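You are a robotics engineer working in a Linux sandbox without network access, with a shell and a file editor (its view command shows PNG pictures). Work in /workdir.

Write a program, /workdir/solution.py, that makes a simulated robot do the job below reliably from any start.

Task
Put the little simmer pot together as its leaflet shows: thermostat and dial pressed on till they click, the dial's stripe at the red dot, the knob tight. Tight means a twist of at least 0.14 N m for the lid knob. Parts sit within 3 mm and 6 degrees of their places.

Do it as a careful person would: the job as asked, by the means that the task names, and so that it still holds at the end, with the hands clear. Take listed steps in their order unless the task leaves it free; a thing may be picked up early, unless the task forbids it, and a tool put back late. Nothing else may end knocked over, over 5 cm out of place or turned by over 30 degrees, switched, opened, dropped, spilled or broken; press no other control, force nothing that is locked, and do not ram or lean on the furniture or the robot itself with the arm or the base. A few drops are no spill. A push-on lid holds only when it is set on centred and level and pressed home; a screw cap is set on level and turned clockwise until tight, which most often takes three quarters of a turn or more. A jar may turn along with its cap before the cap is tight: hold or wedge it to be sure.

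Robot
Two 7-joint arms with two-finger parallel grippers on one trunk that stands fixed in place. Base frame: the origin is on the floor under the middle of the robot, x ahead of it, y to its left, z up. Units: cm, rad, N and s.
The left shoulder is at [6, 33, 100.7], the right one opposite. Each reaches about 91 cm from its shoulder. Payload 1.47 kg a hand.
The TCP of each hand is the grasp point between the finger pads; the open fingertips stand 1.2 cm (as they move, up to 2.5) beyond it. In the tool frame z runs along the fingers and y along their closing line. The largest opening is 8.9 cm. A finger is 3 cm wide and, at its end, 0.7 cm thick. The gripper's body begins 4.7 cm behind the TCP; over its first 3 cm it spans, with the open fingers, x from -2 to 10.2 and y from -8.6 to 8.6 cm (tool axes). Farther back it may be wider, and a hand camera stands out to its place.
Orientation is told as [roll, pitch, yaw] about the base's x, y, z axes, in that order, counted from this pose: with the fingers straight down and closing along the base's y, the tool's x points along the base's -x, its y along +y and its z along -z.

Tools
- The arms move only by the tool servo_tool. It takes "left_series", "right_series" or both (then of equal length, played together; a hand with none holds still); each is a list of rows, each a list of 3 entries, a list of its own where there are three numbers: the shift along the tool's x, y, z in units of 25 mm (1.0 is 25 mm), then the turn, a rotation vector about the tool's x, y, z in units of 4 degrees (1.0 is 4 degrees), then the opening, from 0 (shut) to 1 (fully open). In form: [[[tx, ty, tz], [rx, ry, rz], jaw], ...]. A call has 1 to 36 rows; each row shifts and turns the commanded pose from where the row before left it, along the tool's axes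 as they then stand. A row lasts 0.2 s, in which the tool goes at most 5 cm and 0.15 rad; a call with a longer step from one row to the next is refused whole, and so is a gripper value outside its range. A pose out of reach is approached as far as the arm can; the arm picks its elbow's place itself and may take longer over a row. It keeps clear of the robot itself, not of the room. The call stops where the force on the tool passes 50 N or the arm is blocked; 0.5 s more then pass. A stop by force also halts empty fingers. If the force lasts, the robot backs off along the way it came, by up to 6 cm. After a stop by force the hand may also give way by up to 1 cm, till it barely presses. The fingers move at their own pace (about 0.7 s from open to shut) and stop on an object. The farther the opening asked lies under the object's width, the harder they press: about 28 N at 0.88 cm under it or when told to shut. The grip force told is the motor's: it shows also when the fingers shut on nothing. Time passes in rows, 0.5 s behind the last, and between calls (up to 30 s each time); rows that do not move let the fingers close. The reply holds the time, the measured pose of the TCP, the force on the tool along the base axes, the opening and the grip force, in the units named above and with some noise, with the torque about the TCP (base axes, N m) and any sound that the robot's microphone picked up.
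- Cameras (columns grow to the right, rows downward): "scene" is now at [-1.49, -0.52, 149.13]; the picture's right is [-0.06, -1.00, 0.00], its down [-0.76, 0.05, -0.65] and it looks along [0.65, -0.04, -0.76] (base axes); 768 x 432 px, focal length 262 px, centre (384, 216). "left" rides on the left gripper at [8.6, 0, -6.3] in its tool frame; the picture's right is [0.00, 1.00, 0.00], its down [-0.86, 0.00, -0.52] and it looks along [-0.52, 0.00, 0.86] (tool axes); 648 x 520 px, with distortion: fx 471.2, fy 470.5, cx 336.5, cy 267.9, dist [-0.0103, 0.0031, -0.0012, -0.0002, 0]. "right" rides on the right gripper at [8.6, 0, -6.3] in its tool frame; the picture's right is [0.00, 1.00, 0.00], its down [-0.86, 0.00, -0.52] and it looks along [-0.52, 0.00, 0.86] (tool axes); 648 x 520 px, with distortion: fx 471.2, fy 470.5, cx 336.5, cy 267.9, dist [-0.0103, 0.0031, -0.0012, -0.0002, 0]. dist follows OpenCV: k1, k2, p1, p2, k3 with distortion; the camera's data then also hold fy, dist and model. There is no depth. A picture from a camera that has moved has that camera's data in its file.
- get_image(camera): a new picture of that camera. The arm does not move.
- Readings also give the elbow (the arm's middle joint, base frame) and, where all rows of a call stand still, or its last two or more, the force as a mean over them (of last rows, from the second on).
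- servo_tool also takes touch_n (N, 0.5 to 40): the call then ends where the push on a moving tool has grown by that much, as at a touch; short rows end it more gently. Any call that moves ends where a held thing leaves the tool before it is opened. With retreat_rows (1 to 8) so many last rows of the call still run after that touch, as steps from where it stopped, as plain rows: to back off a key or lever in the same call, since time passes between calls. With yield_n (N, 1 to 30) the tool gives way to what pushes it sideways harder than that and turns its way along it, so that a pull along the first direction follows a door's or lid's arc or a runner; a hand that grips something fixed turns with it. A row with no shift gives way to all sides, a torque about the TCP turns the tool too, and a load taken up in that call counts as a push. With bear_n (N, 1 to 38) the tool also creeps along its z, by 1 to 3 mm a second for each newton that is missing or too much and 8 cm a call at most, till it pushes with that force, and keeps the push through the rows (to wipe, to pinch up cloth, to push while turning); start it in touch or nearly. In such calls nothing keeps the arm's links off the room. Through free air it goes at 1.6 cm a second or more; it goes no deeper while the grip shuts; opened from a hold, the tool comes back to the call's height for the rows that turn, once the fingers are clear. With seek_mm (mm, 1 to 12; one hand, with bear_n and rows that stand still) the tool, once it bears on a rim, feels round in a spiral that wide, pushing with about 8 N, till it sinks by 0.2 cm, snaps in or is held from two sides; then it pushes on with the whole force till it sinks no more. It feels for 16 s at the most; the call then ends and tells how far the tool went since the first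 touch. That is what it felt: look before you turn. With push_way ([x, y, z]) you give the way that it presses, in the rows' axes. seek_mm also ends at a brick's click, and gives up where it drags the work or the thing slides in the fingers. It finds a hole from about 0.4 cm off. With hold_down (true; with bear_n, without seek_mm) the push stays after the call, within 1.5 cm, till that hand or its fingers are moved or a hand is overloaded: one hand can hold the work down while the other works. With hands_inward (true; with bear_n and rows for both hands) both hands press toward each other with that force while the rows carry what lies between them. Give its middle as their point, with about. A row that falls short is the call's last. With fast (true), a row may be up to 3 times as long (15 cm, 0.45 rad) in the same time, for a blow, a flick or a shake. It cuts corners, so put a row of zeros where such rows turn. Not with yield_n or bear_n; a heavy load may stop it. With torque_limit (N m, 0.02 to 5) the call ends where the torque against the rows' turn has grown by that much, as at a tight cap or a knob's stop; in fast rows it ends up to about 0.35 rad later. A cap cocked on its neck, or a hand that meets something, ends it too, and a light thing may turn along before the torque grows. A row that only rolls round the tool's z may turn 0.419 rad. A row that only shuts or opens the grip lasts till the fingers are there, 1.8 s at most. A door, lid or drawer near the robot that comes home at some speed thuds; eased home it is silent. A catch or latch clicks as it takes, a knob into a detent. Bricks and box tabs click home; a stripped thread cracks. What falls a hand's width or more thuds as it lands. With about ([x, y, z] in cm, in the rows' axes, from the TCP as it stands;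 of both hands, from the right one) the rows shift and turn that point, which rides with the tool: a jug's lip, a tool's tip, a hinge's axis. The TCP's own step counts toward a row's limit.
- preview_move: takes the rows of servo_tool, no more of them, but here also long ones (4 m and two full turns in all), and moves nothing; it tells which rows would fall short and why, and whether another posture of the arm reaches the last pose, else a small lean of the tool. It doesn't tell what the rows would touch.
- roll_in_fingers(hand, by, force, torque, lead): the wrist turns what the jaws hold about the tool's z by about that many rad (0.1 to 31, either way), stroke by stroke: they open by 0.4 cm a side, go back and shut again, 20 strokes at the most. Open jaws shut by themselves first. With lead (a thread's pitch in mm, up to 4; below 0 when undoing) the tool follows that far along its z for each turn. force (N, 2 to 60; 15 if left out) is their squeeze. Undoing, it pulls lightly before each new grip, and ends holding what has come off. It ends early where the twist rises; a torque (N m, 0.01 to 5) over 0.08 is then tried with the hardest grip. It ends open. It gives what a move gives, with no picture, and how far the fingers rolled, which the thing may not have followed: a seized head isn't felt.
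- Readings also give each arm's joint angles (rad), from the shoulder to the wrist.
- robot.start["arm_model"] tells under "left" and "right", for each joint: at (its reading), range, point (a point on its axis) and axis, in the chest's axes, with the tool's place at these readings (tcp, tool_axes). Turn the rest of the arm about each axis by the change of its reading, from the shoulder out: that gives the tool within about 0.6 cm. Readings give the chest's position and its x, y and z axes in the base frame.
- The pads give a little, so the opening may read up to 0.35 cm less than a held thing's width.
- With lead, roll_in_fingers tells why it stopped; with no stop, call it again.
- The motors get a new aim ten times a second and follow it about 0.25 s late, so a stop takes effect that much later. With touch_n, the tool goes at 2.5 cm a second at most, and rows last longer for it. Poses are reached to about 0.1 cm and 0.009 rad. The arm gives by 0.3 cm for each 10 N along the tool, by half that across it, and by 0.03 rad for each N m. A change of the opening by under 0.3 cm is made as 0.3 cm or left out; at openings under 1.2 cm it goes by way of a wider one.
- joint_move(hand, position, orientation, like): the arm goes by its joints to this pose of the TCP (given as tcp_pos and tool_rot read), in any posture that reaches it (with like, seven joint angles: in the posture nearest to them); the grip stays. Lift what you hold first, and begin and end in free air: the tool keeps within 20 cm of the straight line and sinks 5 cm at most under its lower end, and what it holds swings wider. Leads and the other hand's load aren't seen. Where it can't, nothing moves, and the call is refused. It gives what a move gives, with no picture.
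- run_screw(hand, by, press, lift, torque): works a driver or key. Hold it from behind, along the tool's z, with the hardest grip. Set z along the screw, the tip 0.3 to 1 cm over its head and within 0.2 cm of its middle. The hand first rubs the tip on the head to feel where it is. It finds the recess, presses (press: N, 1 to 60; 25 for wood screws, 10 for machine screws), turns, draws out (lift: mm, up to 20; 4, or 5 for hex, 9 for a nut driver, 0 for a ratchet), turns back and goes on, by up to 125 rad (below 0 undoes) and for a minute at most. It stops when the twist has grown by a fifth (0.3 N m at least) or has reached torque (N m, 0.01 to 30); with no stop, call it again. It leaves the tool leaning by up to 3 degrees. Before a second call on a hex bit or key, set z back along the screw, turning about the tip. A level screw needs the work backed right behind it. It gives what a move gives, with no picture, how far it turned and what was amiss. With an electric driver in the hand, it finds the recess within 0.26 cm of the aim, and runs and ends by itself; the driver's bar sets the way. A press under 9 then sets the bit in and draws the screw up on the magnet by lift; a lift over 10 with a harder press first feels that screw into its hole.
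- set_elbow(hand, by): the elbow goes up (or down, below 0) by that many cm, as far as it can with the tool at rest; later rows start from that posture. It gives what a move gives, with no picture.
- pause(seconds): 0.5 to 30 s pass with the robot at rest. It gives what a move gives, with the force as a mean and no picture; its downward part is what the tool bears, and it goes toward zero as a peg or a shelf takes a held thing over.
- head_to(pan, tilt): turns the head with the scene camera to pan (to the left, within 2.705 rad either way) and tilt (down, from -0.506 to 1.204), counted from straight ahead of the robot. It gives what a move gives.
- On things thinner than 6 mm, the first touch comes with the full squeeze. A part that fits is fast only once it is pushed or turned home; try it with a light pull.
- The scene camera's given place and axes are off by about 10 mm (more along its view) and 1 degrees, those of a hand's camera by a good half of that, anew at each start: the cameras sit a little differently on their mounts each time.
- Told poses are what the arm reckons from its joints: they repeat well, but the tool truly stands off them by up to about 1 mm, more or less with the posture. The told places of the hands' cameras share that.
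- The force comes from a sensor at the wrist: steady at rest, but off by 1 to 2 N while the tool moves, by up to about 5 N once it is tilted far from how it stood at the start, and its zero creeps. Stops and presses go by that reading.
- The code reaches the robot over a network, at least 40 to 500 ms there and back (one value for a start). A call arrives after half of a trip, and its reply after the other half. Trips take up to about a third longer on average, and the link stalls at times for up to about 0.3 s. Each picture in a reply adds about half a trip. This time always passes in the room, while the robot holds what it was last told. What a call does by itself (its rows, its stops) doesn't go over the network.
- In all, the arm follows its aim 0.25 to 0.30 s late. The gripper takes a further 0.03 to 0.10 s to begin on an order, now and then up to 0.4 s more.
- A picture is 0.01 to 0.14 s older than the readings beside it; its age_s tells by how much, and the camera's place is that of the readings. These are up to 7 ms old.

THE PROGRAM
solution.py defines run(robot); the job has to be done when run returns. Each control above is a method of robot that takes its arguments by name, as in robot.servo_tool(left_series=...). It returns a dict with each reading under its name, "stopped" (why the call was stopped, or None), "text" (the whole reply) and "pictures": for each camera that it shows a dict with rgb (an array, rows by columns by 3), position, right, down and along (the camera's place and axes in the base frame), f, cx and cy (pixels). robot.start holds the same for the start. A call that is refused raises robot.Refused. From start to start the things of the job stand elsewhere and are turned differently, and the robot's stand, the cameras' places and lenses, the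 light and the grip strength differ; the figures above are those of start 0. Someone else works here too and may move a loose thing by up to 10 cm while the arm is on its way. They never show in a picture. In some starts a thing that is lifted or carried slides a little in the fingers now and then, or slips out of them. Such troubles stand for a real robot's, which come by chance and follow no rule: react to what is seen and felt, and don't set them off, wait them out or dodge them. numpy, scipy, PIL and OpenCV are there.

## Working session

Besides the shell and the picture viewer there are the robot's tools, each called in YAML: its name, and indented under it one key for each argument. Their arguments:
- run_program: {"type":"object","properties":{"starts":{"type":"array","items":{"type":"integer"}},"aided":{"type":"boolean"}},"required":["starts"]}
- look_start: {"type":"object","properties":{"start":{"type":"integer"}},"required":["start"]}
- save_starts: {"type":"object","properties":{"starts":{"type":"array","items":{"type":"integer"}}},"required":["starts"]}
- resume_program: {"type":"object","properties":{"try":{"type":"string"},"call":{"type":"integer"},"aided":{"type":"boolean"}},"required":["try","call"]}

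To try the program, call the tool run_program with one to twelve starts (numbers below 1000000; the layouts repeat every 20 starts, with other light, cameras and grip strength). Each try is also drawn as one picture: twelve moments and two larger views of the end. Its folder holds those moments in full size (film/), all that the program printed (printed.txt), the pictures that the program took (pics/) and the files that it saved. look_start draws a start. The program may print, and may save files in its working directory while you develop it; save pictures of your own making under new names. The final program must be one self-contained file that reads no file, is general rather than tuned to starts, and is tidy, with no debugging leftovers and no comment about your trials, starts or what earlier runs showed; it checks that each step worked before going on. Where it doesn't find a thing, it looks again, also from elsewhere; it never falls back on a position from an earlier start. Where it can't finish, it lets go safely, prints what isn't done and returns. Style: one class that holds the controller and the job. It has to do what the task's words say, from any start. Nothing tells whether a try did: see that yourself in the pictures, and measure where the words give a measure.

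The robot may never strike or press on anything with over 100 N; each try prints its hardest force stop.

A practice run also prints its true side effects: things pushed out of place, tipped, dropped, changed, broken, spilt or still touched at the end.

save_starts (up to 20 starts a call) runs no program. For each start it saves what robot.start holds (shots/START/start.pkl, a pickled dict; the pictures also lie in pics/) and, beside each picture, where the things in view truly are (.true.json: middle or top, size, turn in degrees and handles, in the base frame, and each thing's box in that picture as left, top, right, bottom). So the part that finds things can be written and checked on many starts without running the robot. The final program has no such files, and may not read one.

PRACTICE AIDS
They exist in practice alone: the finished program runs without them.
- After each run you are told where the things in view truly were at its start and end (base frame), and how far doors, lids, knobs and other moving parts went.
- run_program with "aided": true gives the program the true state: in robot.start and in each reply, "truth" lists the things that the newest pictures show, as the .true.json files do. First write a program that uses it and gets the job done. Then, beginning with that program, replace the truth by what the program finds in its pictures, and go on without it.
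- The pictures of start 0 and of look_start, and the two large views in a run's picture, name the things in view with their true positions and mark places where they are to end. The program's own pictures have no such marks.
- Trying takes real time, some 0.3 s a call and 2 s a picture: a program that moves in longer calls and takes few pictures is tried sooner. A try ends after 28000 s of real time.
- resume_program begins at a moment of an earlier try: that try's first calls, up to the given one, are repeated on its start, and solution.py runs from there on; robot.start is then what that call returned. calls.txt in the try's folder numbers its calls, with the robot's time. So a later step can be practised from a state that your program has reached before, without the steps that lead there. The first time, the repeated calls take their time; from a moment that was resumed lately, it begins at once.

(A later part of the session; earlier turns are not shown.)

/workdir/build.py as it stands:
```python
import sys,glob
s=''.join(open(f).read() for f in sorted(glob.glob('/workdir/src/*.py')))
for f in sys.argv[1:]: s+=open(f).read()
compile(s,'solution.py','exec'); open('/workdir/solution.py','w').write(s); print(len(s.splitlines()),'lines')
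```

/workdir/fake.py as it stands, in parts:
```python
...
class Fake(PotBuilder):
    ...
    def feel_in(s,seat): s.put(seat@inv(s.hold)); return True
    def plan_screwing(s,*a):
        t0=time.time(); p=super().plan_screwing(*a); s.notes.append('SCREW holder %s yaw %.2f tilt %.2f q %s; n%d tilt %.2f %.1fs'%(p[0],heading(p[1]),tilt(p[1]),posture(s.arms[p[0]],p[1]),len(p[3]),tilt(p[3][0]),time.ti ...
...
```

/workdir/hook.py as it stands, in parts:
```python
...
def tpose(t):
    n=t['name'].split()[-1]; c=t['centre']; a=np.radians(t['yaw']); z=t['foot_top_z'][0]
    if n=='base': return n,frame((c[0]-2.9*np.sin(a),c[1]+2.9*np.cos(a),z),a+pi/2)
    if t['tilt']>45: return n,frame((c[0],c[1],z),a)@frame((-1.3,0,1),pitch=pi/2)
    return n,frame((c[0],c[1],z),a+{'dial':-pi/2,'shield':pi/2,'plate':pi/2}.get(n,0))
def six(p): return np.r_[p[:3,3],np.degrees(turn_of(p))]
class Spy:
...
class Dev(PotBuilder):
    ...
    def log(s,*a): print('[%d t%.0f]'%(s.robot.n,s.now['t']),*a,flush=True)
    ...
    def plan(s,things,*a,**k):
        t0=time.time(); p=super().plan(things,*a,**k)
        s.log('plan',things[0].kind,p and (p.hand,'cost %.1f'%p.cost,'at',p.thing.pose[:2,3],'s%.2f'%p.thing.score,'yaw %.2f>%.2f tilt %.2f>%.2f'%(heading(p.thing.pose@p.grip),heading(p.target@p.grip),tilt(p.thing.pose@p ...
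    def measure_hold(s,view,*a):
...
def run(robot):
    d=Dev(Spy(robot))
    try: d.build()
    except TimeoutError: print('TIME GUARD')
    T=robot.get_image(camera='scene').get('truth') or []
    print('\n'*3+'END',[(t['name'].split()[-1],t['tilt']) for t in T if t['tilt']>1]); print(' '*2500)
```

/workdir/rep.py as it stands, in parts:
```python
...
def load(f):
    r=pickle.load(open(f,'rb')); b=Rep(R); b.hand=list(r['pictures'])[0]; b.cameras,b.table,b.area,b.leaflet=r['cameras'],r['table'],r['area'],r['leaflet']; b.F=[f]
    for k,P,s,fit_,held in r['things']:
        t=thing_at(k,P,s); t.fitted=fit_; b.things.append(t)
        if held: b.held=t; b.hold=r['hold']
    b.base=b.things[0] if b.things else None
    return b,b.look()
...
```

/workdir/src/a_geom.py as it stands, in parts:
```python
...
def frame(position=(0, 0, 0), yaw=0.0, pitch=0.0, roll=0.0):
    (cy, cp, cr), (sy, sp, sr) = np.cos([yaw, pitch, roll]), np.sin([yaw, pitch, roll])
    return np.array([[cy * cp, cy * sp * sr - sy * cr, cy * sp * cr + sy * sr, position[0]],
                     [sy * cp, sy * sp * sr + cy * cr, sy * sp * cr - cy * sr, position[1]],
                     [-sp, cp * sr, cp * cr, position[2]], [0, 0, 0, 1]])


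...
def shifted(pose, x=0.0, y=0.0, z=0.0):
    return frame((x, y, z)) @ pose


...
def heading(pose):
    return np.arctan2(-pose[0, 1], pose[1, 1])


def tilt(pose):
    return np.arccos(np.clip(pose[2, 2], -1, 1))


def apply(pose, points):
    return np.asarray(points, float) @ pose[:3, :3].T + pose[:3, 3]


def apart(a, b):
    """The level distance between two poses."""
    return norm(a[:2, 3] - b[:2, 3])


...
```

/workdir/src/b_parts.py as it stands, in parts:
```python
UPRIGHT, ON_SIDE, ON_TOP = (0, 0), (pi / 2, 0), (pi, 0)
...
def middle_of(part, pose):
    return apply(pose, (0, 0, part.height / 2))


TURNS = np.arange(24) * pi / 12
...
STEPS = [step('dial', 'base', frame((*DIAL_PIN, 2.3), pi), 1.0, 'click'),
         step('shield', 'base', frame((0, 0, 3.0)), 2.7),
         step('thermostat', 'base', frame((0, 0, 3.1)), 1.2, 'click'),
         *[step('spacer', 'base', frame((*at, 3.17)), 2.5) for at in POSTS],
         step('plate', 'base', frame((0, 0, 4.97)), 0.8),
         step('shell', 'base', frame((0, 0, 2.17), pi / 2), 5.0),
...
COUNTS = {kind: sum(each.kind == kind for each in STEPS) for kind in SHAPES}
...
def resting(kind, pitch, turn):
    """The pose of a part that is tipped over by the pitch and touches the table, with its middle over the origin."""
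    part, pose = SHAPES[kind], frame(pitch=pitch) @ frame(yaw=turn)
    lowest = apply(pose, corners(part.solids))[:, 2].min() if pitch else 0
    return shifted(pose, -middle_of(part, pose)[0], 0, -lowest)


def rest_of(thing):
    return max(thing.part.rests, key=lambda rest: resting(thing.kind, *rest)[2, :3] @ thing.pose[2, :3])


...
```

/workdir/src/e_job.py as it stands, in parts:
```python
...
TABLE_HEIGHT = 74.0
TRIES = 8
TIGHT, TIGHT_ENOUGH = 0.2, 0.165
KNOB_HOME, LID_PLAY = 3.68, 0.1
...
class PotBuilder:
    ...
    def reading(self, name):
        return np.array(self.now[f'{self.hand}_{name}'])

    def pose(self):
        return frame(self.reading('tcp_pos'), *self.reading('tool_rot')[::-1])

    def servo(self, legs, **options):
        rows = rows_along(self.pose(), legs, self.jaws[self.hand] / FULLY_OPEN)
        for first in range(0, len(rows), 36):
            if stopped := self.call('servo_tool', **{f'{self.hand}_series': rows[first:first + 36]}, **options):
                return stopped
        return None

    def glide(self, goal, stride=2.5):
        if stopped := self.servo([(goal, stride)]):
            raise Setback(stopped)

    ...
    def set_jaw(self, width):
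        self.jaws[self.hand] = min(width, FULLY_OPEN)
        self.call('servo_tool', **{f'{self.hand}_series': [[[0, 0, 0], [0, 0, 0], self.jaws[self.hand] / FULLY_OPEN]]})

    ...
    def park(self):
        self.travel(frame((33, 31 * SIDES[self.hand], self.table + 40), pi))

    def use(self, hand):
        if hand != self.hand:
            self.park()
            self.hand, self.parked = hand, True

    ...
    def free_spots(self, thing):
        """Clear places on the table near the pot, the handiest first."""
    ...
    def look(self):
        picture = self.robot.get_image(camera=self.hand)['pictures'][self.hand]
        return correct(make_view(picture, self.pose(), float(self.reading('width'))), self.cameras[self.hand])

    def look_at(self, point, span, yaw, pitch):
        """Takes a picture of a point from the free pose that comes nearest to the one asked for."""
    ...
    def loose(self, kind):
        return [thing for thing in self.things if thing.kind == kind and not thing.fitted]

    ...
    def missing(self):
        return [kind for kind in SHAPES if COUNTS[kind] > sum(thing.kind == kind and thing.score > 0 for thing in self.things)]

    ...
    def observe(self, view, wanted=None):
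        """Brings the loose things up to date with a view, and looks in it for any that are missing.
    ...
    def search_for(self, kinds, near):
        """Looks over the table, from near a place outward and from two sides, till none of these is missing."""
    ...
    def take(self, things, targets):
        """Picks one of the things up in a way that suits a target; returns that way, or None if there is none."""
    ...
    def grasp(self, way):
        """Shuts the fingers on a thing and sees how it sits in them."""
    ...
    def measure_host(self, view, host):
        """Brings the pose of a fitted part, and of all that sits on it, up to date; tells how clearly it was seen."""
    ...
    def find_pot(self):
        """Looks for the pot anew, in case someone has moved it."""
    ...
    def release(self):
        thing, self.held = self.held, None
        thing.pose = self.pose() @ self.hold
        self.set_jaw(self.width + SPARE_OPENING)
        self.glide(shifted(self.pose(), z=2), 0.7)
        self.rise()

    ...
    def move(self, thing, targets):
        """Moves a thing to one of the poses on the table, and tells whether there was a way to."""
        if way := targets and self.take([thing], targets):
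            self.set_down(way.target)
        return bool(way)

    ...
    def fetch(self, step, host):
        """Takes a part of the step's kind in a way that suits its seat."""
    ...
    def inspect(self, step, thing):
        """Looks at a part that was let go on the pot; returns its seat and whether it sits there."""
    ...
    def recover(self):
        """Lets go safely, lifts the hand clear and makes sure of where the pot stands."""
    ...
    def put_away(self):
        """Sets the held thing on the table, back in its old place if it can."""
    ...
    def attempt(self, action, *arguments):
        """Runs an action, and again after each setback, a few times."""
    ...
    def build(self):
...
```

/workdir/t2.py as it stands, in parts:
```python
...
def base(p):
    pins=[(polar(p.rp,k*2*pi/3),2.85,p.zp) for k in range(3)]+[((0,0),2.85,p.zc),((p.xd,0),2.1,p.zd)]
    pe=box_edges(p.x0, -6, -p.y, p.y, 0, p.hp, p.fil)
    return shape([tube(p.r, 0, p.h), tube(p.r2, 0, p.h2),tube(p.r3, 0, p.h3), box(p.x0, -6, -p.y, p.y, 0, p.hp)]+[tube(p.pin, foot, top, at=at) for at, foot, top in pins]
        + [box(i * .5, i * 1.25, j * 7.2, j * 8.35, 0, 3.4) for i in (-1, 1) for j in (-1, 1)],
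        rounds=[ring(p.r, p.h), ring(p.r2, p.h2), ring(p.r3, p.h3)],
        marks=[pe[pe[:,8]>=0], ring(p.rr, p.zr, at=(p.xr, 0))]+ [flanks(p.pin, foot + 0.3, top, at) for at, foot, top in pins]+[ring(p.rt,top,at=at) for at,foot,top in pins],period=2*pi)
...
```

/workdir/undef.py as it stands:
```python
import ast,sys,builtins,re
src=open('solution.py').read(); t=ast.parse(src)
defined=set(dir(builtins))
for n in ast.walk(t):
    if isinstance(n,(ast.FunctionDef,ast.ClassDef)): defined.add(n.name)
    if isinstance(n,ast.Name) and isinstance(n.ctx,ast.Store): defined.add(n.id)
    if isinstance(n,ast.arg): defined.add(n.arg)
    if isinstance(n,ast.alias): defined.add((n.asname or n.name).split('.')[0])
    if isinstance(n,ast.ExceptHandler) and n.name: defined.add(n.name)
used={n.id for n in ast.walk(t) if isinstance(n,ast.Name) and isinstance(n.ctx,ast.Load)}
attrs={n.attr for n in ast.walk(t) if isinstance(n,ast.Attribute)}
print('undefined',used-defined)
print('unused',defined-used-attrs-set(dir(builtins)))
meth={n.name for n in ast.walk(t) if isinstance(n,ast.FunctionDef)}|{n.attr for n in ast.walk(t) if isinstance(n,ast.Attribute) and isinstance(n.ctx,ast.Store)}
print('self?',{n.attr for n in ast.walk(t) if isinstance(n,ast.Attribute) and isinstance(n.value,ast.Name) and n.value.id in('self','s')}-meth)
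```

```bash
cd /workdir && cat > exp_hook.py <<'E'

PLANS={(53,2):['dial side','thermostat top','knob drop'],(52,0):['spacer drop','handle drop','dial drop','plate drop'],(61,0):['knob top','spacer side','shell drop'],
 (49,0):['handle side','thermostat drop','crock drop','spacer drop'],(56,2):['knob side','dial top','lid drop'],(56,1):['thermostat drop','handle drop','spacer drop','shell drop'],(52,-9):['dial drop','knob drop','handle drop','thermostat drop']}
class Exp(Dev):
    def truths(s,kind):
        return [(t['centre'],t['yaw'],t['tilt']) for t in (s.robot.get_image(camera='scene').get('truth') or []) if t['name'].split()[-1]==kind]
    def upset(s,kind,how):
        thing=min(s.loose(kind),key=lambda t:apart(t.pose,s.base.pose)); part=thing.part; s.log('EXP upset',kind,how)
        def targets(pitch,turn=0,z=0): return [shifted(spot@frame(yaw=yaw)@resting(kind,pitch,turn),z=z) for spot in s.free_spots(thing)[:4] for yaw in TURNS[::2]]
        def thing_now(): return min(s.loose(kind),key=lambda t:apart(t.pose,thing.pose))
        if how=='drop':
            if part.radius>3: T=[shifted(thing.pose,z=9)]
            else: T=[shifted(thing.pose,z=10)@frame(yaw=y)@frame(pitch=p) for p in (0.7,-0.7) for y in (0,1.5)] if tilt(thing.pose)<1 else [shifted(thing.pose,z=10)]
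            way=s.take([thing],T)
            if not way: s.log('EXP no way'); return
            s.glide(way.target@inv(s.hold)); s.set_jaw(s.width+2); s.recover()
        else:
            for pitch in [pi/2,pi][int(tilt(thing.pose)>1):1+(how=='top')]:
                ok=s.move(thing_now(),targets(pitch)+targets(pitch-0.25)); s.log('EXP moved',ok); thing=thing_now()
            thing.pose=frame((*thing.pose[:2,3],s.table)); thing.score=0; s.find_pot()
        s.log('EXP truth',s.truths(kind))
    def restore(s,kind):
        step=next(e for e in STEPS if e.kind==kind); host=s.base
        if step.host!='base': host=Record(pose=s.base.pose@{'shell':frame((0,0,2.17),pi/2),'crock':frame((0,0,5.7)),'lid':frame((0,0,13))}[step.host])
        if COUNTS[kind]>1:
            if kind in s.missing(): s.search_for([kind],min(s.loose(kind),key=lambda t:t.score).pose[:3,3])
            s.log('EXP have',[(t.pose[:2,3],round(t.score,2),rest_of(t)) for t in s.loose(kind)])
            for _ in range(4):
                bad=[t for t in s.loose(kind) if rest_of(t)!=UPRIGHT]
                if not bad: return
                seats=[host.pose@step.seat@frame(yaw=y) for y in (TURNS if kind=='spacer' else [0])]
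                s.log('EXP stage',s.stage(bad[0],seats))
                t=min(s.loose(kind),key=lambda t:apart(t.pose,s.pose())); s.observe(s.look_at(middle_of(t.part,t.pose),21,heading(s.pose()),0),t)
            return
        way=s.fetch(step,host); s.log('EXP in hand',kind,six(s.hold)); s.put_away()
    def stage(s,thing,seats):
        t0=time.time(); s.log('stage',thing.kind,np.array(rest_of(thing)),thing.pose[:2,3],'s%.2f'%thing.score); r=super().stage(thing,seats); s.log('staged',r,s.truths(thing.kind)); return r
    def shove(s,dx):
        crock,lid,knob=map(s.fitted,('crock','lid','knob')); step=[e for e in STEPS if e.kind=='crock'][0]
        s.inspect(step,crock); s.measure_host(s.look(),lid); knob.pose=frame(apply(lid.pose,(0,0,KNOB_HOME))); way=s.plan([knob],[knob.pose]); s.use(way.hand); s.grasp(way)
        s.servo([(shifted(s.pose(),dx),0.1)],touch_n=15); s.log('EXP shoved F',s.reading('force')); s.release(); s.log('EXP',s.truths('crock'),s.truths('lid'),s.truths('knob'),s.truths('shell'))
        s.attempt(s.centre,step); s.measure_host(s.look(),lid); s.log('EXP lid-crock',(lid.pose-crock.pose)[:2,3],s.truths('crock'),s.truths('lid'),s.truths('knob')); s.park()
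def run(robot):
    global LIMIT
    d=Exp(Spy(robot)); c=[t['centre'] for t in robot.start['truth'] if 'base' in t['name']][0]
    plan=[v for k,v in PLANS.items() if abs(k[0]-c[0])<=0.55 and abs(k[1]-c[1])<=0.55]
    try:
        if not plan: LIMIT=1400; d.build(); d.shove(0.5)
        else:
            LIMIT=1000; d.attempt(d.survey)
            for e in plan[0]:
                kind,how=e.split()
                try: d.upset(kind,how)
                except Setback as x: d.log('EXP upset failed',x); d.recover()
                try: d.attempt(d.restore,kind)
                except Setback as x: d.log('EXP restore failed',x)
                d.log('EXP after',kind,d.truths(kind))
    except TimeoutError: print('TIME GUARD')
    except Exception:
        import traceback; print(traceback.format_exc())
    print(' '*2500)
E
sed -i "s/p.thing.pose@p.grip/p.start@p.grip/g" hook.py
sed -i "s/^    if t\['tilt'\]>45: return n,frame((c\[0\],c\[1\],z),a)@/    if t['tilt']>135: return n,frame((c[0],c[1],z),a)\n    if t['tilt']>45: return n,frame((c[0],c[1],z),a)@/" hook.py
sed -i "s/^TRIES = 8/TRIES = 8/" src/e_job.py
python3 build.py hook.py exp_hook.py && python3 undef.py; python3 - <<'E'
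import json,glob
for i in (2,4,6,7,9,12,14,11,5,1):
    for f in glob.glob(f'/workdir/shots/{i}/pics/*scene.true.json'):
        print(i,[t['centre'] for t in json.load(open(f))['things'] if 'base' in t['name']])
E
```

```text
1795 lines
undefined set()
unused {'click', 'screw', '__init__', '_', '__getattr__', 'extra'}
self? set()
2 [[52.6, 1.6, 76.8]]
4 [[51.6, -0.2, 76.8]]
6 [[60.8, -0.1, 76.8]]
7 [[48.8, 0.2, 76.8]]
9 [[56.2, 1.8, 76.8]]
12 [[56.5, 0.9, 76.8]]
14 [[51.5, -8.9, 76.8]]
11 [[56.1, -12.7, 76.8]]
5 [[42.7, 1.2, 76.8]]
1 [[63.2, 1.0, 76.8]]
```

```bash
cd /workdir && sed -i "s/    def plan_screwing(s,\*a):/    def centre(s,*a): pass\n    def plan_screwing(s,*a):/" fake.py && (python3 fake.py 0 1 2 3 4 5 6 7 8 9 > /tmp/o1 2>&1 & python3 fake.py 10 11 12 13 14 15 16 17 18 19 > /tmp/o2 2>&1; wait); cat /tmp/o1 /tmp/o2 | grep -v '^$' | sed 's/ c[0-9.]*//g' | cut -c1-420
```

```text
Still running in the background as job /tmp/bash_jobs.1000/b76a72c2bdff (pid 19211).
```

```bash
cat /tmp/bash_jobs.1000/b76a72c2bdff/stdout
```

```text
0 61s dial:r0.00 | via | shiel:l0.45 | therm:l0.00>0.00 | therm:l0.30>0.97 | therm:l0.00 | space:l0.00 | space:l0.00 | space:l0.00 | plate:l0.00 | shell:l0.00 | handl:r0.00 | handl:r0.15 |rock:r0.00 | lid:r0.15 | knob:r0.15 | SCREW holder left yaw -0.00 tilt 1.10 q [ 0.7   0.34  0.    2.08 -1.93  0.66 -0.76]; n12 tilt 0.00 9.4s | servo-out
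1 45s lookr5(6,0.1) | dial:r0.00 | via | shiel:l0.00 | therm:r0.70>0.57 | therm:r0.00 | space:r0.45 | space:l0.00 | space:l0.00 | plate:l0.00 | shell:l0.00 | handl:r0.00 | handl:r0.30 | via | handl:l0.15 |rock:r0.00 | lid:r0.30 | knob:r0.30 | SCREW holder right yaw 1.05 tilt 1.10 q [0.36 0.44 0.   1.94 1.89 0.64 0.83]; n9 tilt 0.15 7.1s
2 63s lookr5(6,0.1) | dial:r0.00 | via | shiel:l0.00 | via | therm:r0.45>0.82 | therm:r0.00 | space:r0.00 | space:r0.00 | via | space:l0.00 | plate:l0.00 | shell:l0.00 | handl:r0.00 | handl:r0.00 |rock:r0.00 | lid:r0.30 | knob:r0.15 | SCREW holder left yaw -0.00 tilt 1.10 q [ 0.79  0.17  0.    2.31 -1.91  0.73 -0.7 ]; n12 tilt 0.00 10.8s | via | via | via
3 73s dial:r0.00 | via | shiel:l0.00 | therm:l0.00>0.00 | therm:r0.45>0.82 | therm:r0.00 | space:r0.00 | space:r0.00 | space:l0.00 | plate:l0.00 | shell:l0.00 | handl:r0.00 | handl:r0.45 |rock:r0.00 | lid:r0.00 | knob:r0.00 | SCREW holder right yaw -0.26 tilt 1.10 q [ 1.04  0.05  0.    2.47 -1.49  1.04 -0.7 ]; n12 tilt 0.00 11.4s | via
4 69s dial:r0.00 | shiel:l0.00 | therm:l0.30>0.30 | therm:l0.45>0.82 | therm:l0.00 | space:l0.00 | space:l0.00 | space:l0.15 | plate:l0.00 | shell:l0.00 | via | handl:r0.00 | handl:r0.00 |rock:r0.00 | lid:r0.00 | knob:r0.15 | SCREW holder right yaw -0.00 tilt 1.10 q [ 0.83  0.18  0.    2.3  -1.87  0.76 -0.71]; n12 tilt 0.00 9.4s | via
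5 72s lookr4(6,0.1) | lookr5(11,0.3) | via | via | dial:r0.00 | via | shiel:l0.00 | therm:l0.00>0.00 | servo-out | therm:l0.30>0.97 | therm:l0.00 | space:l0.00 | space:l0.00 | space:l0.30 | plate:l0.00 | shell:l0.00 | handl:l0.00 | handl:l0.30 |rock:l0.00 | lid:r0.15 | via | knob:r0.15 | SCREW holder left yaw -0.00 tilt 1.10 q [ 1.03  0.01  0.    2.52 -1.73  0.88 -0.69]; n12 tilt 0.00 11.7s | via | via | via
6 59s lookr5(6,0.2) | dial:r0.00 | shiel:l0.00 | therm:l0.15>1.12 | therm:l0.00 | space:l0.45 | space:l0.00 | space:l0.00 | plate:l0.00 | shell:l0.00 | handl:r0.00 | handl:r0.00 | handl:l0.00 |rock:r0.00 | lid:r0.15 | knob:r0.15 | SCREW holder left yaw -1.05 tilt 1.10 q [0.35 0.37 0.   2.04 1.92 0.65 0.78]; n11 tilt 0.15 8.5s
7 49s lookr5(6,0.2) | dial:r0.00 | via | shiel:l0.00 | therm:l0.45>0.82 | therm:l0.00 | space:l0.00 | space:l0.00 | space:l0.00 | plate:l0.00 | shell:l0.00 | handl:l0.00 | handl:l0.00 |rock:r0.00 | lid:r0.15 | knob:r0.00 | SCREW holder left yaw -0.00 tilt 1.10 q [ 0.89  0.14  0.    2.37 -1.82  0.8  -0.7 ]; n12 tilt 0.00 11.3s
8 35s dial:r0.00 | shiel:l0.00 | therm:l0.00 | space:l0.00 | space:l0.00 | space:l0.15 | plate:l0.00 | shell:l0.00 | handl:r0.00 | handl:r0.30 |rock:r0.00 | lid:r0.15 | knob:r0.00 | SCREW holder right yaw 1.05 tilt 1.10 q [0.32 0.2  0.   2.28 1.96 0.69 0.69]; n12 tilt 0.00 10.7s
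9 58s lookr5(6,0.1) | via | dial:r0.15 | via | shiel:l0.00 | therm:l0.45>0.82 | therm:l0.00 | space:l0.00 | space:l0.00 | space:l0.00 | plate:l0.00 | shell:l0.00 | handl:r0.00 | handl:r0.15 |rock:r0.00 | lid:r0.30 | knob:r0.15 | SCREW holder left yaw -0.00 tilt 1.10 q [ 0.72  0.24  0.    2.22 -1.95  0.69 -0.71]; n12 tilt 0.00 10.3s | via | via | via
10 62s dial:r0.30 | shiel:l0.00 | therm:l0.45>0.82 | therm:r0.00 | space:l0.00 | space:l0.00 | space:l0.15 | plate:l0.00 | shell:l0.00 | handl:l0.00 | handl:r0.00 |rock:r0.00 | lid:r0.00 | knob:r0.30 | SCREW holder right yaw -0.00 tilt 1.10 q [ 0.9   0.03  0.    2.5  -1.84  0.81 -0.67]; n12 tilt 0.00 11.9s
11 65s dial:r0.00 | via | shiel:l0.00 | therm:l0.00>0.00 | via | therm:l0.15>1.12 | therm:l0.15 | space:r0.00 | space:r0.00 | space:r0.30 | plate:r0.00 | shell:r0.00 | handl:r0.00 | handl:r0.00 |rock:r0.00 | lid:r0.15 | knob:r0.00 | SCREW holder left yaw -0.26 tilt 1.25 q [ 0.87  0.46  0.    1.98 -2.19  0.73 -0.59]; n12 tilt 0.00 6.2s | servo-out
12 48s lookr5(6,0.1) | dial:r0.00 | via | shiel:l0.00 | via | therm:r0.15>1.12 | therm:r0.00 | via | space:l0.00 | space:l0.00 | space:l0.00 | plate:l0.00 | shell:l0.00 | via | handl:r0.00 | handl:r0.30 | handl:r0.00 |rock:r0.00 | lid:r0.15 | knob:r0.00 | SCREW holder left yaw -0.00 tilt 1.10 q [ 0.73  0.26  0.    2.19 -1.94  0.69 -0.73]; n12 tilt 0.00 10.6s | via | via | via
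13 29s lookr5(6,0.2) | lookl1(5,0.0) | dial:r0.30 | via | shiel:l0.00 | therm:l0.15 | space:l0.45 | space:l0.15 | via | space:r0.15 | plate:l0.00 | shell:l0.00 | handl:r0.15 | handl:l0.15 |rock:r0.00 | lid:r0.45 | knob:r0.45 | SCREW holder left yaw -1.05 tilt 1.10 q [0.3  0.51 0.   1.84 1.79 0.67 0.9 ]; n9 tilt 0.45 4.5s | via
14 48s dial:r0.15 | shiel:l0.00 | therm:l0.70>0.57 | therm:l0.00 | space:r0.00 | space:r0.00 | space:r0.00 | plate:l0.00 | shell:l0.00 | handl:r0.00 | handl:r0.00 |rock:r0.00 | lid:r0.00 | knob:r0.00 | SCREW holder right yaw 1.05 tilt 1.10 q [0.2  0.06 0.   2.46 1.88 0.78 0.67]; n12 tilt 0.00 11.3s
15 44s lookr5(6,0.1) | dial:r0.00 | via | shiel:l0.00 | therm:l0.30>0.97 | therm:l0.15 | space:l0.45 | space:l0.00 | space:l0.00 | plate:l0.00 | shell:l0.00 | via | handl:r0.00 | handl:r0.15 | handl:r0.45 |rock:r0.00 | lid:r0.30 | knob:r0.30 | SCREW holder right yaw 1.05 tilt 1.10 q [0.35 0.44 0.   1.95 1.88 0.64 0.83]; n9 tilt 0.15 5.1s | servo-out
16 50s via | lookr5(10,0.0) | dial:r0.00 | via | via | shiel:l0.00 | therm:l0.45>0.82 | therm:l0.00 | space:l0.00 | via | space:r0.00 | via | space:l0.30 | plate:l0.00 | shell:l0.00 | handl:l0.00 | via | handl:r0.15 |rock:r0.00 | via | via | lid:r0.00 | via | knob:l0.15 | SCREW holder left yaw -0.00 tilt 1.10 q [ 1.03  0.03  0.    2.5  -1.72  0.88 -0.69]; n12 tilt 0.00 11.5s | via | via
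17 66s lookr5(9,0.3) | via | dial:r0.00 | via | shiel:l0.00 | therm:l0.00>0.00 | via | therm:r0.30>0.97 | therm:r0.00 | space:r0.00 | via | space:l0.00 | space:l0.15 | plate:l0.00 | shell:l0.00 | handl:l0.00 | via | handl:r0.15 |rock:r0.00 | lid:r0.15 | via | via | knob:r0.15 | SCREW holder left yaw -0.00 tilt 1.10 q [ 0.92  0.08  0.    2.44 -1.81  0.82 -0.69]; n12 tilt 0.00 10.3s | via | via | via
18 58s lookr5(9,0.3) | dial:r0.45 | via | shiel:l0.00 | therm:l0.00>0.00 | therm:l0.70>0.57 | therm:l0.00 | space:l0.00 | space:l0.00 | space:l0.00 | plate:l0.00 | shell:l0.00 | handl:l0.00 | handl:l0.15 |rock:r0.00 | lid:r0.00 | knob:r0.00 | SCREW holder left yaw -0.00 tilt 1.10 q [ 0.9   0.09  0.    2.42 -1.83  0.8  -0.69]; n12 tilt 0.00 9.0s | via | via | via
19 46s dial:r0.30 | via | shiel:l0.00 | therm:l0.30>0.97 | therm:l0.00 | space:l0.00 | space:l0.00 | space:l0.00 | plate:l0.00 | shell:l0.00 | handl:r0.00 | handl:r0.00 |rock:r0.00 | lid:r0.00 | knob:r0.00 | SCREW holder right yaw -0.00 tilt 1.10 q [ 0.84  0.04  0.    2.48 -1.9   0.77 -0.66]; n12 tilt 0.00 10.9s
```

run_program:
  starts: [51,45,41,62,64,66,67,69,72,74]
  aided: true

```text
start 51: the program ran to its end; ended at 429 s after 197 calls; force stops 0; side effects: none; picture: runs/018_start51/film.png
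truly, at the start (base frame, cm): simmer pot base middle [56.1, -12.7, 76.8], turned -90.0 degrees; gold heat shield middle [50.8, 29.2, 74.7], turned 1.0 degrees; ceramic spacer middle [41.7, -19.8, 74.9], turned -14.0 degrees; ceramic spacer middle [40.8, 21.9, 74.9], turned 94.0 degrees; ceramic spacer middle [38.1, -1.6, 74.9], turned -68.0 degrees; grey heating plate middle [46.7, 11.2, 75.0], turned -174.0 degrees; white pot shell middle [63.5, 4.5, 79.1], turned 0.0 degrees; black side handle middle [52.7, -37.2, 75.0], turned -141.0 degrees; black side handle middle [43.0, -43.0, 75.0], turned 3.0 degrees; little crock middle [65.6, -31.6, 78.0], turned -88.0 degrees; little glass lid middle [73.7, -52.6, 76.4], turned 129.0 degrees; blue thermostat middle [51.4, 0.3, 75.0], turned 14.0 degrees; lid knob middle [38.7, -26.5, 75.3], turned 166.0 degrees; orange dial middle [54.1, -48.2, 74.9], turned -148.0 degrees; simmer pot leaflet middle [88.6, -12.3, 87.3], turned -99.0 degrees
truly, at the end (base frame, cm): simmer pot base middle [56.1, -12.7, 76.8], turned -90.0 degrees; gold heat shield middle [59.1, -12.7, 77.7], turned -90.0 degrees; ceramic spacer middle [41.7, -19.8, 74.9], turned -14.0 degrees; ceramic spacer middle [40.8, 21.9, 74.9], turned 94.0 degrees; ceramic spacer middle [38.1, -1.6, 74.9], turned -68.0 degrees; grey heating plate middle [46.7, 11.2, 75.0], turned -174.0 degrees; white pot shell middle [63.7, 4.5, 79.1], turned 0.0 degrees; black side handle middle [52.7, -37.2, 75.0], turned -141.0 degrees; black side handle middle [43.0, -43.0, 75.0], turned 3.0 degrees; little crock middle [65.6, -31.6, 78.0], turned -88.0 degrees; little glass lid middle [73.7, -52.6, 76.4], turned 129.0 degrees; blue thermostat middle [51.4, 0.5,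 75.0], turned 99.0 degrees; lid knob middle [38.7, -26.5, 75.3], turned 166.0 degrees; orange dial middle [49.3, -12.6, 77.1], turned -90.0 degrees

start 45: the program ran to its end; ended at 866 s after 414 calls; force stops 0; side effects: none; picture: runs/018_start45/film.png
truly, at the start (base frame, cm): simmer pot base middle [42.7, 1.2, 76.8], turned -90.0 degrees; gold heat shield middle [56.4, 39.8, 74.7], turned -62.0 degrees; ceramic spacer middle [27.4, 25.2, 74.9], turned 51.0 degrees; ceramic spacer middle [35.5, 12.4, 74.9], turned -107.0 degrees; ceramic spacer middle [35.4, -14.0, 74.9], turned -36.0 degrees; grey heating plate middle [33.7, 37.2, 75.0], turned -65.0 degrees; white pot shell middle [51.4, 20.2, 79.1], turned -3.0 degrees; black side handle middle [26.1, -20.6, 75.0], turned 147.0 degrees; black side handle middle [27.4, -10.1, 75.0], turned -151.0 degrees; little crock middle [49.1, -19.0, 78.0], turned -110.0 degrees; little glass lid middle [49.5, -39.0, 76.4], turned 6.0 degrees; blue thermostat middle [29.9, 16.8, 75.0], turned 135.0 degrees; lid knob middle [29.0, -31.2, 75.3], turned 136.0 degrees; orange dial middle [36.1, -28.8, 74.9], turned 172.0 degrees; simmer pot leaflet middle [73.6, -7.7, 87.3], turned -85.0 degrees
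truly, at the end (base frame, cm): simmer pot base middle [42.7, 1.2, 76.8], turned -90.0 degrees; gold heat shield middle [45.6, 1.2, 77.7], turned -89.0 degrees; grey heating plate middle [45.6, 1.2, 80.0], turned -90.0 degrees; white pot shell middle [36.5, -7.7, 82.1], turned -35.0 degrees; black side handle middle [50.5, -11.1, 75.0], turned 122.0 degrees; black side handle middle [27.5, -10.0, 75.0], turned -150.0 degrees; little crock middle [49.1, -19.0, 78.0], turned -110.0 degrees; little glass lid middle [49.5, -39.0, 76.4], turned 6.0 degrees; blue thermostat middle [45.6, 1.2, 78.3], turned -94.0 degrees; lid knob middle [29.0, -31.2, 75.3], turned 136.0 degrees; orange dial middle [35.9, 1.2, 77.1], turned -90.0 degrees

start 41: the program ran to its end; ended at 1084 s after 655 calls; force stops 0; side effects: none; picture: runs/018_start41/film.png
truly, at the start (base frame, cm): simmer pot base middle [63.2, 1.0, 76.8], turned -90.0 degrees; gold heat shield middle [75.1, 37.8, 74.7], turned -134.0 degrees; ceramic spacer middle [49.2, 14.5, 74.9], turned -141.0 degrees; ceramic spacer middle [46.8, 4.4, 74.9], turned 92.0 degrees; ceramic spacer middle [53.1, 24.6, 74.9], turned 71.0 degrees; grey heating plate middle [55.0, 34.1, 75.0], turned -95.0 degrees; white pot shell middle [68.3, 18.5, 79.1], turned -1.0 degrees; black side handle middle [51.5, -21.2, 75.0], turned 100.0 degrees; black side handle middle [52.9, -41.0, 75.0], turned 72.0 degrees; little crock middle [66.8, -17.7, 78.0], turned -167.0 degrees; little glass lid middle [70.8, -38.3, 76.4], turned 117.0 degrees; blue thermostat middle [56.0, 14.1, 75.0], turned -70.0 degrees; lid knob middle [56.3, -33.8, 75.3], turned -180.0 degrees; orange dial middle [45.3, -35.8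, 74.9], turned 176.0 degrees
truly, at the end (base frame, cm): simmer pot base middle [63.2, 1.0, 76.8], turned -90.0 degrees; white pot shell middle [66.0, 1.1, 81.3], turned -91.0 degrees; black side handle middle [66.1, 10.1, 84.9], turned 89.0 degrees; black side handle middle [66.0, -7.9, 84.9], turned -91.0 degrees; little crock middle [65.9, 1.1, 83.7], turned -141.0 degrees; little glass lid middle [65.8, 1.2, 89.4], turned 180.0 degrees; lid knob middle [65.8, 1.2, 92.1], turned -179.0 degrees; orange dial middle [56.3, 1.0, 77.1], turned -91.0 degrees

start 62: the program ran to its end; ended at 442 s after 187 calls; force stops 0; side effects: none; picture: runs/018_start62/film.png
truly, at the start (base frame, cm): simmer pot base middle [52.6, 1.6, 76.8], turned -88.0 degrees; gold heat shield middle [68.4, 39.6, 74.7], turned 60.0 degrees; ceramic spacer middle [34.7, 0.5, 74.9], turned -168.0 degrees; ceramic spacer middle [40.2, 14.3, 74.9], turned -104.0 degrees; ceramic spacer middle [44.2, 13.0, 74.9], turned 97.0 degrees; grey heating plate middle [46.7, 36.6, 75.0], turned -157.0 degrees; white pot shell middle [58.5, 19.5, 79.1], turned 0.0 degrees; black side handle middle [51.2, -33.3, 75.0], turned 79.0 degrees; black side handle middle [40.1, -35.9, 75.0], turned 23.0 degrees; little crock middle [53.3, -19.4, 78.0], turned -83.0 degrees; little glass lid middle [62.9, -39.1, 76.4], turned -90.0 degrees; blue thermostat middle [38.0, 8.4, 75.0], turned -179.0 degrees; lid knob middle [38.2, -20.8, 75.3], turned -99.0 degrees; orange dial middle [38.7, -28.7, 74.9], turned 47.0 degrees; simmer pot leaflet middle [83.7, -7.5, 87.3], turned -95.0 degrees
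truly, at the end (base frame, cm): simmer pot base middle [52.6, 1.6, 76.8], turned -88.0 degrees; gold heat shield middle [68.4, 39.6, 74.7], turned 60.0 degrees; ceramic spacer middle [34.7, 0.5, 74.9], turned -168.0 degrees; ceramic spacer middle [40.2, 14.3, 74.9], turned -104.0 degrees; ceramic spacer middle [44.2, 13.0, 74.9], turned 97.0 degrees; grey heating plate middle [46.7, 36.6, 75.0], turned -157.0 degrees; white pot shell middle [58.5, 19.5, 79.1], turned 0.0 degrees; black side handle middle [51.2, -33.3, 75.0], turned 79.0 degrees; black side handle middle [40.1, -35.9, 75.0], turned 23.0 degrees; little crock middle [53.3, -19.4, 78.0], turned -83.0 degrees; little glass lid middle [62.9, -39.1, 76.4], turned -90.0 degrees; blue thermostat middle [37.2, 27.9, 75.3], turned -145.0 degrees; lid knob middle [38.4, -20.9, 75.3], turned -103.0 degrees; orange dial middle [44.9, -30.5, 74.9], turned 53.0 degrees

start 64: the program ran to its end; ended at 1001 s after 448 calls; force stops 0; side effects: mini dial on the floor; mini spacer0 is still touched; picture: runs/018_start64/film.png
truly, at the start (base frame, cm): simmer pot base middle [51.6, -0.2, 76.8], turned -92.0 degrees; gold heat shield middle [74.6, 26.7, 74.7], turned 153.0 degrees; ceramic spacer middle [33.6, 3.5, 74.9], turned 78.0 degrees; ceramic spacer middle [59.7, 46.1, 74.9], turned -102.0 degrees; ceramic spacer middle [30.0, -4.2, 74.9], turned 153.0 degrees; grey heating plate middle [37.5, 39.4, 75.0], turned -132.0 degrees; white pot shell middle [52.8, 18.5, 79.1], turned -1.0 degrees; black side handle middle [32.7, -12.2, 75.0], turned 33.0 degrees; black side handle middle [35.3, -33.3, 75.0], turned -19.0 degrees; little crock middle [47.7, -19.2, 78.0], turned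 -91.0 degrees; little glass lid middle [52.0, -37.3, 76.4], turned -98.0 degrees; blue thermostat middle [51.3, 29.2, 75.0], turned -139.0 degrees; lid knob middle [33.7, -19.6, 75.3], turned 99.0 degrees; orange dial middle [35.1, -40.0, 74.9], turned -141.0 degrees; simmer pot leaflet middle [75.1, -9.4, 87.3], turned -92.0 degrees
truly, at the end (base frame, cm): simmer pot base middle [51.6, -0.2, 76.8], turned -92.0 degrees; gold heat shield middle [74.6, 26.7, 74.7], turned 153.0 degrees; ceramic spacer middle [59.7, 46.1, 74.9], turned -102.0 degrees; ceramic spacer middle [30.0, -4.2, 74.9], turned 153.0 degrees; grey heating plate middle [37.5, 39.4, 75.0], turned -132.0 degrees; white pot shell middle [52.8, 18.5, 79.1], turned -1.0 degrees; black side handle middle [31.2, -9.1, 76.1], turned 82.0 degrees; black side handle middle [35.3, -33.3, 75.0], turned -19.0 degrees; little crock middle [47.7, -19.2, 78.0], turned -91.0 degrees; little glass lid middle [52.0, -37.3, 76.4], turned -98.0 degrees; blue thermostat middle [51.3, 29.2, 75.0], turned -139.0 degrees; lid knob middle [33.7, -19.6, 75.3], turned 99.0 degrees; simmer pot leaflet middle [75.1, -9.4, 87.3], turned -92.0 degrees

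start 66: the program ran to its end; ended at 203 s after 95 calls; force stops 0; side effects: none; picture: runs/018_start66/film.png
truly, at the start (base frame, cm): simmer pot base middle [60.8, 0.0, 76.8], turned -85.0 degrees; gold heat shield middle [71.5, 38.3, 74.7], turned -77.0 degrees; ceramic spacer middle [47.4, 21.3, 74.9], turned -52.0 degrees; ceramic spacer middle [52.0, 21.2, 74.9], turned -33.0 degrees; ceramic spacer middle [56.8, 15.9, 74.9], turned 90.0 degrees; grey heating plate middle [50.6, 39.1, 75.0], turned -79.0 degrees; white pot shell middle [72.3, 20.3, 79.1], turned -4.0 degrees; black side handle middle [54.3, -17.5, 75.0], turned -94.0 degrees; black side handle middle [46.1, -14.3, 75.0], turned 96.0 degrees; little crock middle [66.5, -18.7, 78.0], turned -92.0 degrees; little glass lid middle [70.3, -35.9, 76.4], turned 83.0 degrees; blue thermostat middle [52.8, 12.2, 75.0], turned -97.0 degrees; lid knob middle [46.4, -30.6, 75.3], turned 159.0 degrees; orange dial middle [53.1, -36.6, 74.9], turned 62.0 degrees
truly, at the end (base frame, cm): simmer pot base middle [60.8, 0.0, 76.8], turned -85.0 degrees; gold heat shield middle [71.5, 38.3, 74.7], turned -77.0 degrees; ceramic spacer middle [47.4, 21.3, 74.9], turned -52.0 degrees; ceramic spacer middle [52.0, 21.2, 74.9], turned -33.0 degrees; ceramic spacer middle [56.8, 15.9, 74.9], turned 90.0 degrees; grey heating plate middle [50.6, 39.1, 75.0], turned -79.0 degrees; white pot shell middle [69.0, 23.3, 79.1], turned -10.0 degrees; black side handle middle [54.3, -17.5, 75.0], turned -94.0 degrees; black side handle middle [46.1, -14.3, 75.0], turned 96.0 degrees; little crock middle [66.5, -18.7, 78.0], turned -92.0 degrees; little glass lid middle [70.3, -35.9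, 76.4], turned 83.0 degrees; blue thermostat middle [52.8, 12.2, 75.0], turned -97.0 degrees; lid knob middle [46.4, -30.6, 75.3], turned 156.0 degrees; orange dial middle [53.1, -36.6, 74.9], turned 62.0 degrees; simmer pot leaflet middle [89.8, -10.3, 87.3], turned -91.0 degrees

start 67: the program ran to its end; ended at 117 s after 47 calls; force stops 0; side effects: mini sensor is still touched; picture: runs/018_start67/film.png
truly, at the start (base frame, cm): simmer pot base middle [48.8, 0.2, 76.8], turned -90.0 degrees; gold heat shield middle [55.1, 39.6, 74.7], turned -89.0 degrees; ceramic spacer middle [41.3, 22.9, 74.9], turned -10.0 degrees; ceramic spacer middle [38.4, 17.9, 74.9], turned 4.0 degrees; ceramic spacer middle [30.0, 15.8, 74.9], turned 14.0 degrees; grey heating plate middle [35.4, 37.0, 75.0], turned 152.0 degrees; white pot shell middle [55.1, 20.9, 79.1], turned -8.0 degrees; black side handle middle [32.0, -12.3, 75.0], turned -98.0 degrees; black side handle middle [32.6, 9.3, 75.0], turned 2.0 degrees; little crock middle [54.6, -18.6, 78.0], turned -81.0 degrees; little glass lid middle [51.2, -39.4, 76.4], turned -10.0 degrees; blue thermostat middle [38.9, 12.7, 75.0], turned 74.0 degrees; lid knob middle [38.0, -24.9, 75.3], turned -122.0 degrees; orange dial middle [40.1, -31.9, 74.9], turned 67.0 degrees; simmer pot leaflet middle [78.0, 2.6, 87.3], turned -95.0 degrees
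truly, at the end (base frame, cm): simmer pot base middle [48.8, 0.2, 76.8], turned -90.0 degrees; gold heat shield middle [55.1, 39.6, 74.7], turned -89.0 degrees; ceramic spacer middle [41.3, 22.9, 74.9], turned -10.0 degrees; ceramic spacer middle [38.4, 17.9, 74.9], turned 4.0 degrees; ceramic spacer middle [30.0, 15.8, 74.9], turned 14.0 degrees; grey heating plate middle [35.4, 37.0, 75.0], turned 152.0 degrees; white pot shell middle [55.1, 20.9, 79.1], turned -8.0 degrees; black side handle middle [32.0, -12.3, 75.0], turned -98.0 degrees; black side handle middle [32.6, 9.3, 75.0], turned 2.0 degrees; little crock middle [54.6, -18.6, 78.0], turned -81.0 degrees; little glass lid middle [51.2, -39.4, 76.4], turned -10.0 degrees; blue thermostat middle [39.2, 12.7, 85.8], turned 174.0 degrees; lid knob middle [38.0, -24.9, 75.3], turned -122.0 degrees; orange dial middle [40.1, -31.9, 74.9], turned 67.0 degrees; simmer pot leaflet middle [78.0, 2.6, 87.3], turned -95.0 degrees

start 69: the program ran to its end; ended at 398 s after 160 calls; force stops 0; side effects: none; picture: runs/018_start69/film.png
truly, at the start (base frame, cm): simmer pot base middle [56.2, 1.9, 76.8], turned -88.0 degrees; gold heat shield middle [73.2, 36.4, 74.7], turned 59.0 degrees; ceramic spacer middle [35.2, 24.4, 74.9], turned 11.0 degrees; ceramic spacer middle [35.0, 4.3, 74.9], turned -108.0 degrees; ceramic spacer middle [41.8, 8.0, 74.9], turned -170.0 degrees; grey heating plate middle [40.5, 40.7, 75.0], turned -37.0 degrees; white pot shell middle [58.5, 19.5, 79.1], turned 0.0 degrees; black side handle middle [54.3, -32.9, 75.0], turned -162.0 degrees; black side handle middle [38.7, -17.7, 75.0], turned -125.0 degrees; little crock middle [56.0, -18.5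, 78.0], turned -89.0 degrees; little glass lid middle [68.9, -37.3, 76.4], turned 172.0 degrees; blue thermostat middle [38.4, 17.7, 75.0], turned -34.0 degrees; lid knob middle [43.6, -33.7, 75.3], turned 25.0 degrees; orange dial middle [36.6, -29.3, 74.9], turned -11.0 degrees; simmer pot leaflet middle [80.0, 3.9, 87.3], turned -92.0 degrees
truly, at the end (base frame, cm): simmer pot base middle [56.2, 1.9, 76.8], turned -88.0 degrees; gold heat shield middle [73.2, 36.4, 74.7], turned 59.0 degrees; ceramic spacer middle [35.2, 24.4, 74.9], turned 11.0 degrees; ceramic spacer middle [35.0, 4.3, 74.9], turned -108.0 degrees; ceramic spacer middle [41.8, 8.0, 74.9], turned -170.0 degrees; grey heating plate middle [40.5, 40.7, 75.0], turned -37.0 degrees; white pot shell middle [58.5, 19.5, 79.1], turned 0.0 degrees; black side handle middle [54.3, -32.9, 75.0], turned -162.0 degrees; black side handle middle [38.7, -17.7, 75.0], turned -125.0 degrees; little crock middle [56.0, -18.5, 78.0], turned -89.0 degrees; little glass lid middle [69.1, -37.1, 76.4], turned 161.0 degrees; blue thermostat middle [38.4, 17.7, 75.0], turned -34.0 degrees; lid knob middle [44.0, -34.2, 75.3], turned 38.0 degrees; orange dial middle [38.3, -4.2, 74.9], turned 147.0 degrees; simmer pot leaflet middle [80.0, 3.9, 87.3], turned -92.0 degrees

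start 72: the program ran to its end; ended at 640 s after 241 calls; force stops 0; side effects: none; picture: runs/018_start72/film.png
truly, at the start (base frame, cm): simmer pot base middle [56.5, 0.9, 76.8], turned -86.0 degrees; gold heat shield middle [63.7, 38.8, 74.7], turned 25.0 degrees; ceramic spacer middle [36.3, 10.2, 74.9], turned 70.0 degrees; ceramic spacer middle [38.5, 14.8, 74.9], turned 70.0 degrees; ceramic spacer middle [41.5, 11.1, 74.9], turned -156.0 degrees; grey heating plate middle [44.3, 35.9, 75.0], turned -78.0 degrees; white pot shell middle [58.5, 19.5, 79.1], turned 0.0 degrees; black side handle middle [39.0, -43.1, 75.0], turned 174.0 degrees; black side handle middle [42.5, -13.0, 75.0], turned 76.0 degrees; little crock middle [59.7, -19.0, 78.0], turned -102.0 degrees; little glass lid middle [55.1, -39.3, 76.4], turned 58.0 degrees; blue thermostat middle [46.0, 14.4, 75.0], turned 151.0 degrees; lid knob middle [39.1, -23.3, 75.3], turned -140.0 degrees; orange dial middle [38.6, -31.9, 74.9], turned -56.0 degrees
truly, at the end (base frame, cm): simmer pot base middle [56.5, 0.9, 76.8], turned -86.0 degrees; gold heat shield middle [63.7, 38.8, 74.7], turned 25.0 degrees; ceramic spacer middle [36.3, 10.2, 74.9], turned 70.0 degrees; ceramic spacer middle [38.5, 14.8, 74.9], turned 70.0 degrees; ceramic spacer middle [40.8, -7.7, 74.9], turned -8.0 degrees; grey heating plate middle [44.3, 35.9, 75.0], turned -78.0 degrees; white pot shell middle [55.1, 21.0, 79.1], turned -8.0 degrees; black side handle middle [39.0, -43.1, 75.0], turned 174.0 degrees; black side handle middle [44.7, -18.1, 75.0], turned -140.0 degrees; little crock middle [59.7, -19.0, 78.0], turned -102.0 degrees; little glass lid middle [55.1, -39.3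, 76.4], turned 58.0 degrees; blue thermostat middle [41.3, 21.7, 75.3], turned 140.0 degrees; lid knob middle [39.1, -23.3, 75.3], turned -140.0 degrees; orange dial middle [38.6, -31.9, 74.9], turned -56.0 degrees; simmer pot leaflet middle [83.5, 4.2, 87.3], turned -90.0 degrees

start 74: the program ran to its end; ended at 689 s after 267 calls; force stops 0; side effects: none; picture: runs/018_start74/film.png
truly, at the start (base frame, cm): simmer pot base middle [51.5, -8.9, 76.8], turned -86.0 degrees; gold heat shield middle [59.7, 31.2, 74.7], turned 145.0 degrees; ceramic spacer middle [32.8, -13.7, 74.9], turned 97.0 degrees; ceramic spacer middle [35.2, 10.2, 74.9], turned 9.0 degrees; ceramic spacer middle [31.1, 6.6, 74.9], turned 15.0 degrees; grey heating plate middle [38.9, 29.7, 75.0], turned -10.0 degrees; white pot shell middle [53.4, 12.2, 79.1], turned 0.0 degrees; black side handle middle [33.3, -22.8, 75.0], turned 111.0 degrees; black side handle middle [38.3, -48.9, 75.0], turned 78.0 degrees; little crock middle [56.0, -27.9, 78.0], turned -88.0 degrees; little glass lid middle [55.6, -48.6, 76.4], turned 152.0 degrees; blue thermostat middle [38.4, 16.1, 75.0], turned 87.0 degrees; lid knob middle [39.1, -41.0, 75.3], turned -141.0 degrees; orange dial middle [43.5, -32.0, 74.9], turned -166.0 degrees; simmer pot leaflet middle [77.8, -7.3, 87.3], turned -86.0 degrees
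truly, at the end (base frame, cm): simmer pot base middle [51.5, -8.9, 76.8], turned -86.0 degrees; gold heat shield middle [59.7, 31.2, 74.7], turned 145.0 degrees; ceramic spacer middle [32.8, -13.7, 74.9], turned 97.0 degrees; ceramic spacer middle [34.1, 9.6, 74.7], turned -59.0 degrees; ceramic spacer middle [31.1, 6.6, 74.9], turned 15.0 degrees; grey heating plate middle [38.9, 29.7, 75.0], turned -10.0 degrees; white pot shell middle [53.4, 12.2, 79.1], turned 0.0 degrees; black side handle middle [33.3, -22.8, 75.0], turned 111.0 degrees; black side handle middle [38.3, -48.9, 75.0], turned 78.0 degrees; little crock middle [56.0, -27.9, 78.0], turned -88.0 degrees; little glass lid middle [55.6, -48.6, 76.4], turned 152.0 degrees; blue thermostat middle [39.2, 2.7, 75.3], turned -166.0 degrees; lid knob middle [36.4, -39.2, 77.2], turned -19.0 degrees; orange dial middle [36.4, -39.5, 74.9], turned -169.0 degrees; simmer pot leaflet middle [77.8, -7.3, 87.3], turned -86.0 degrees
```

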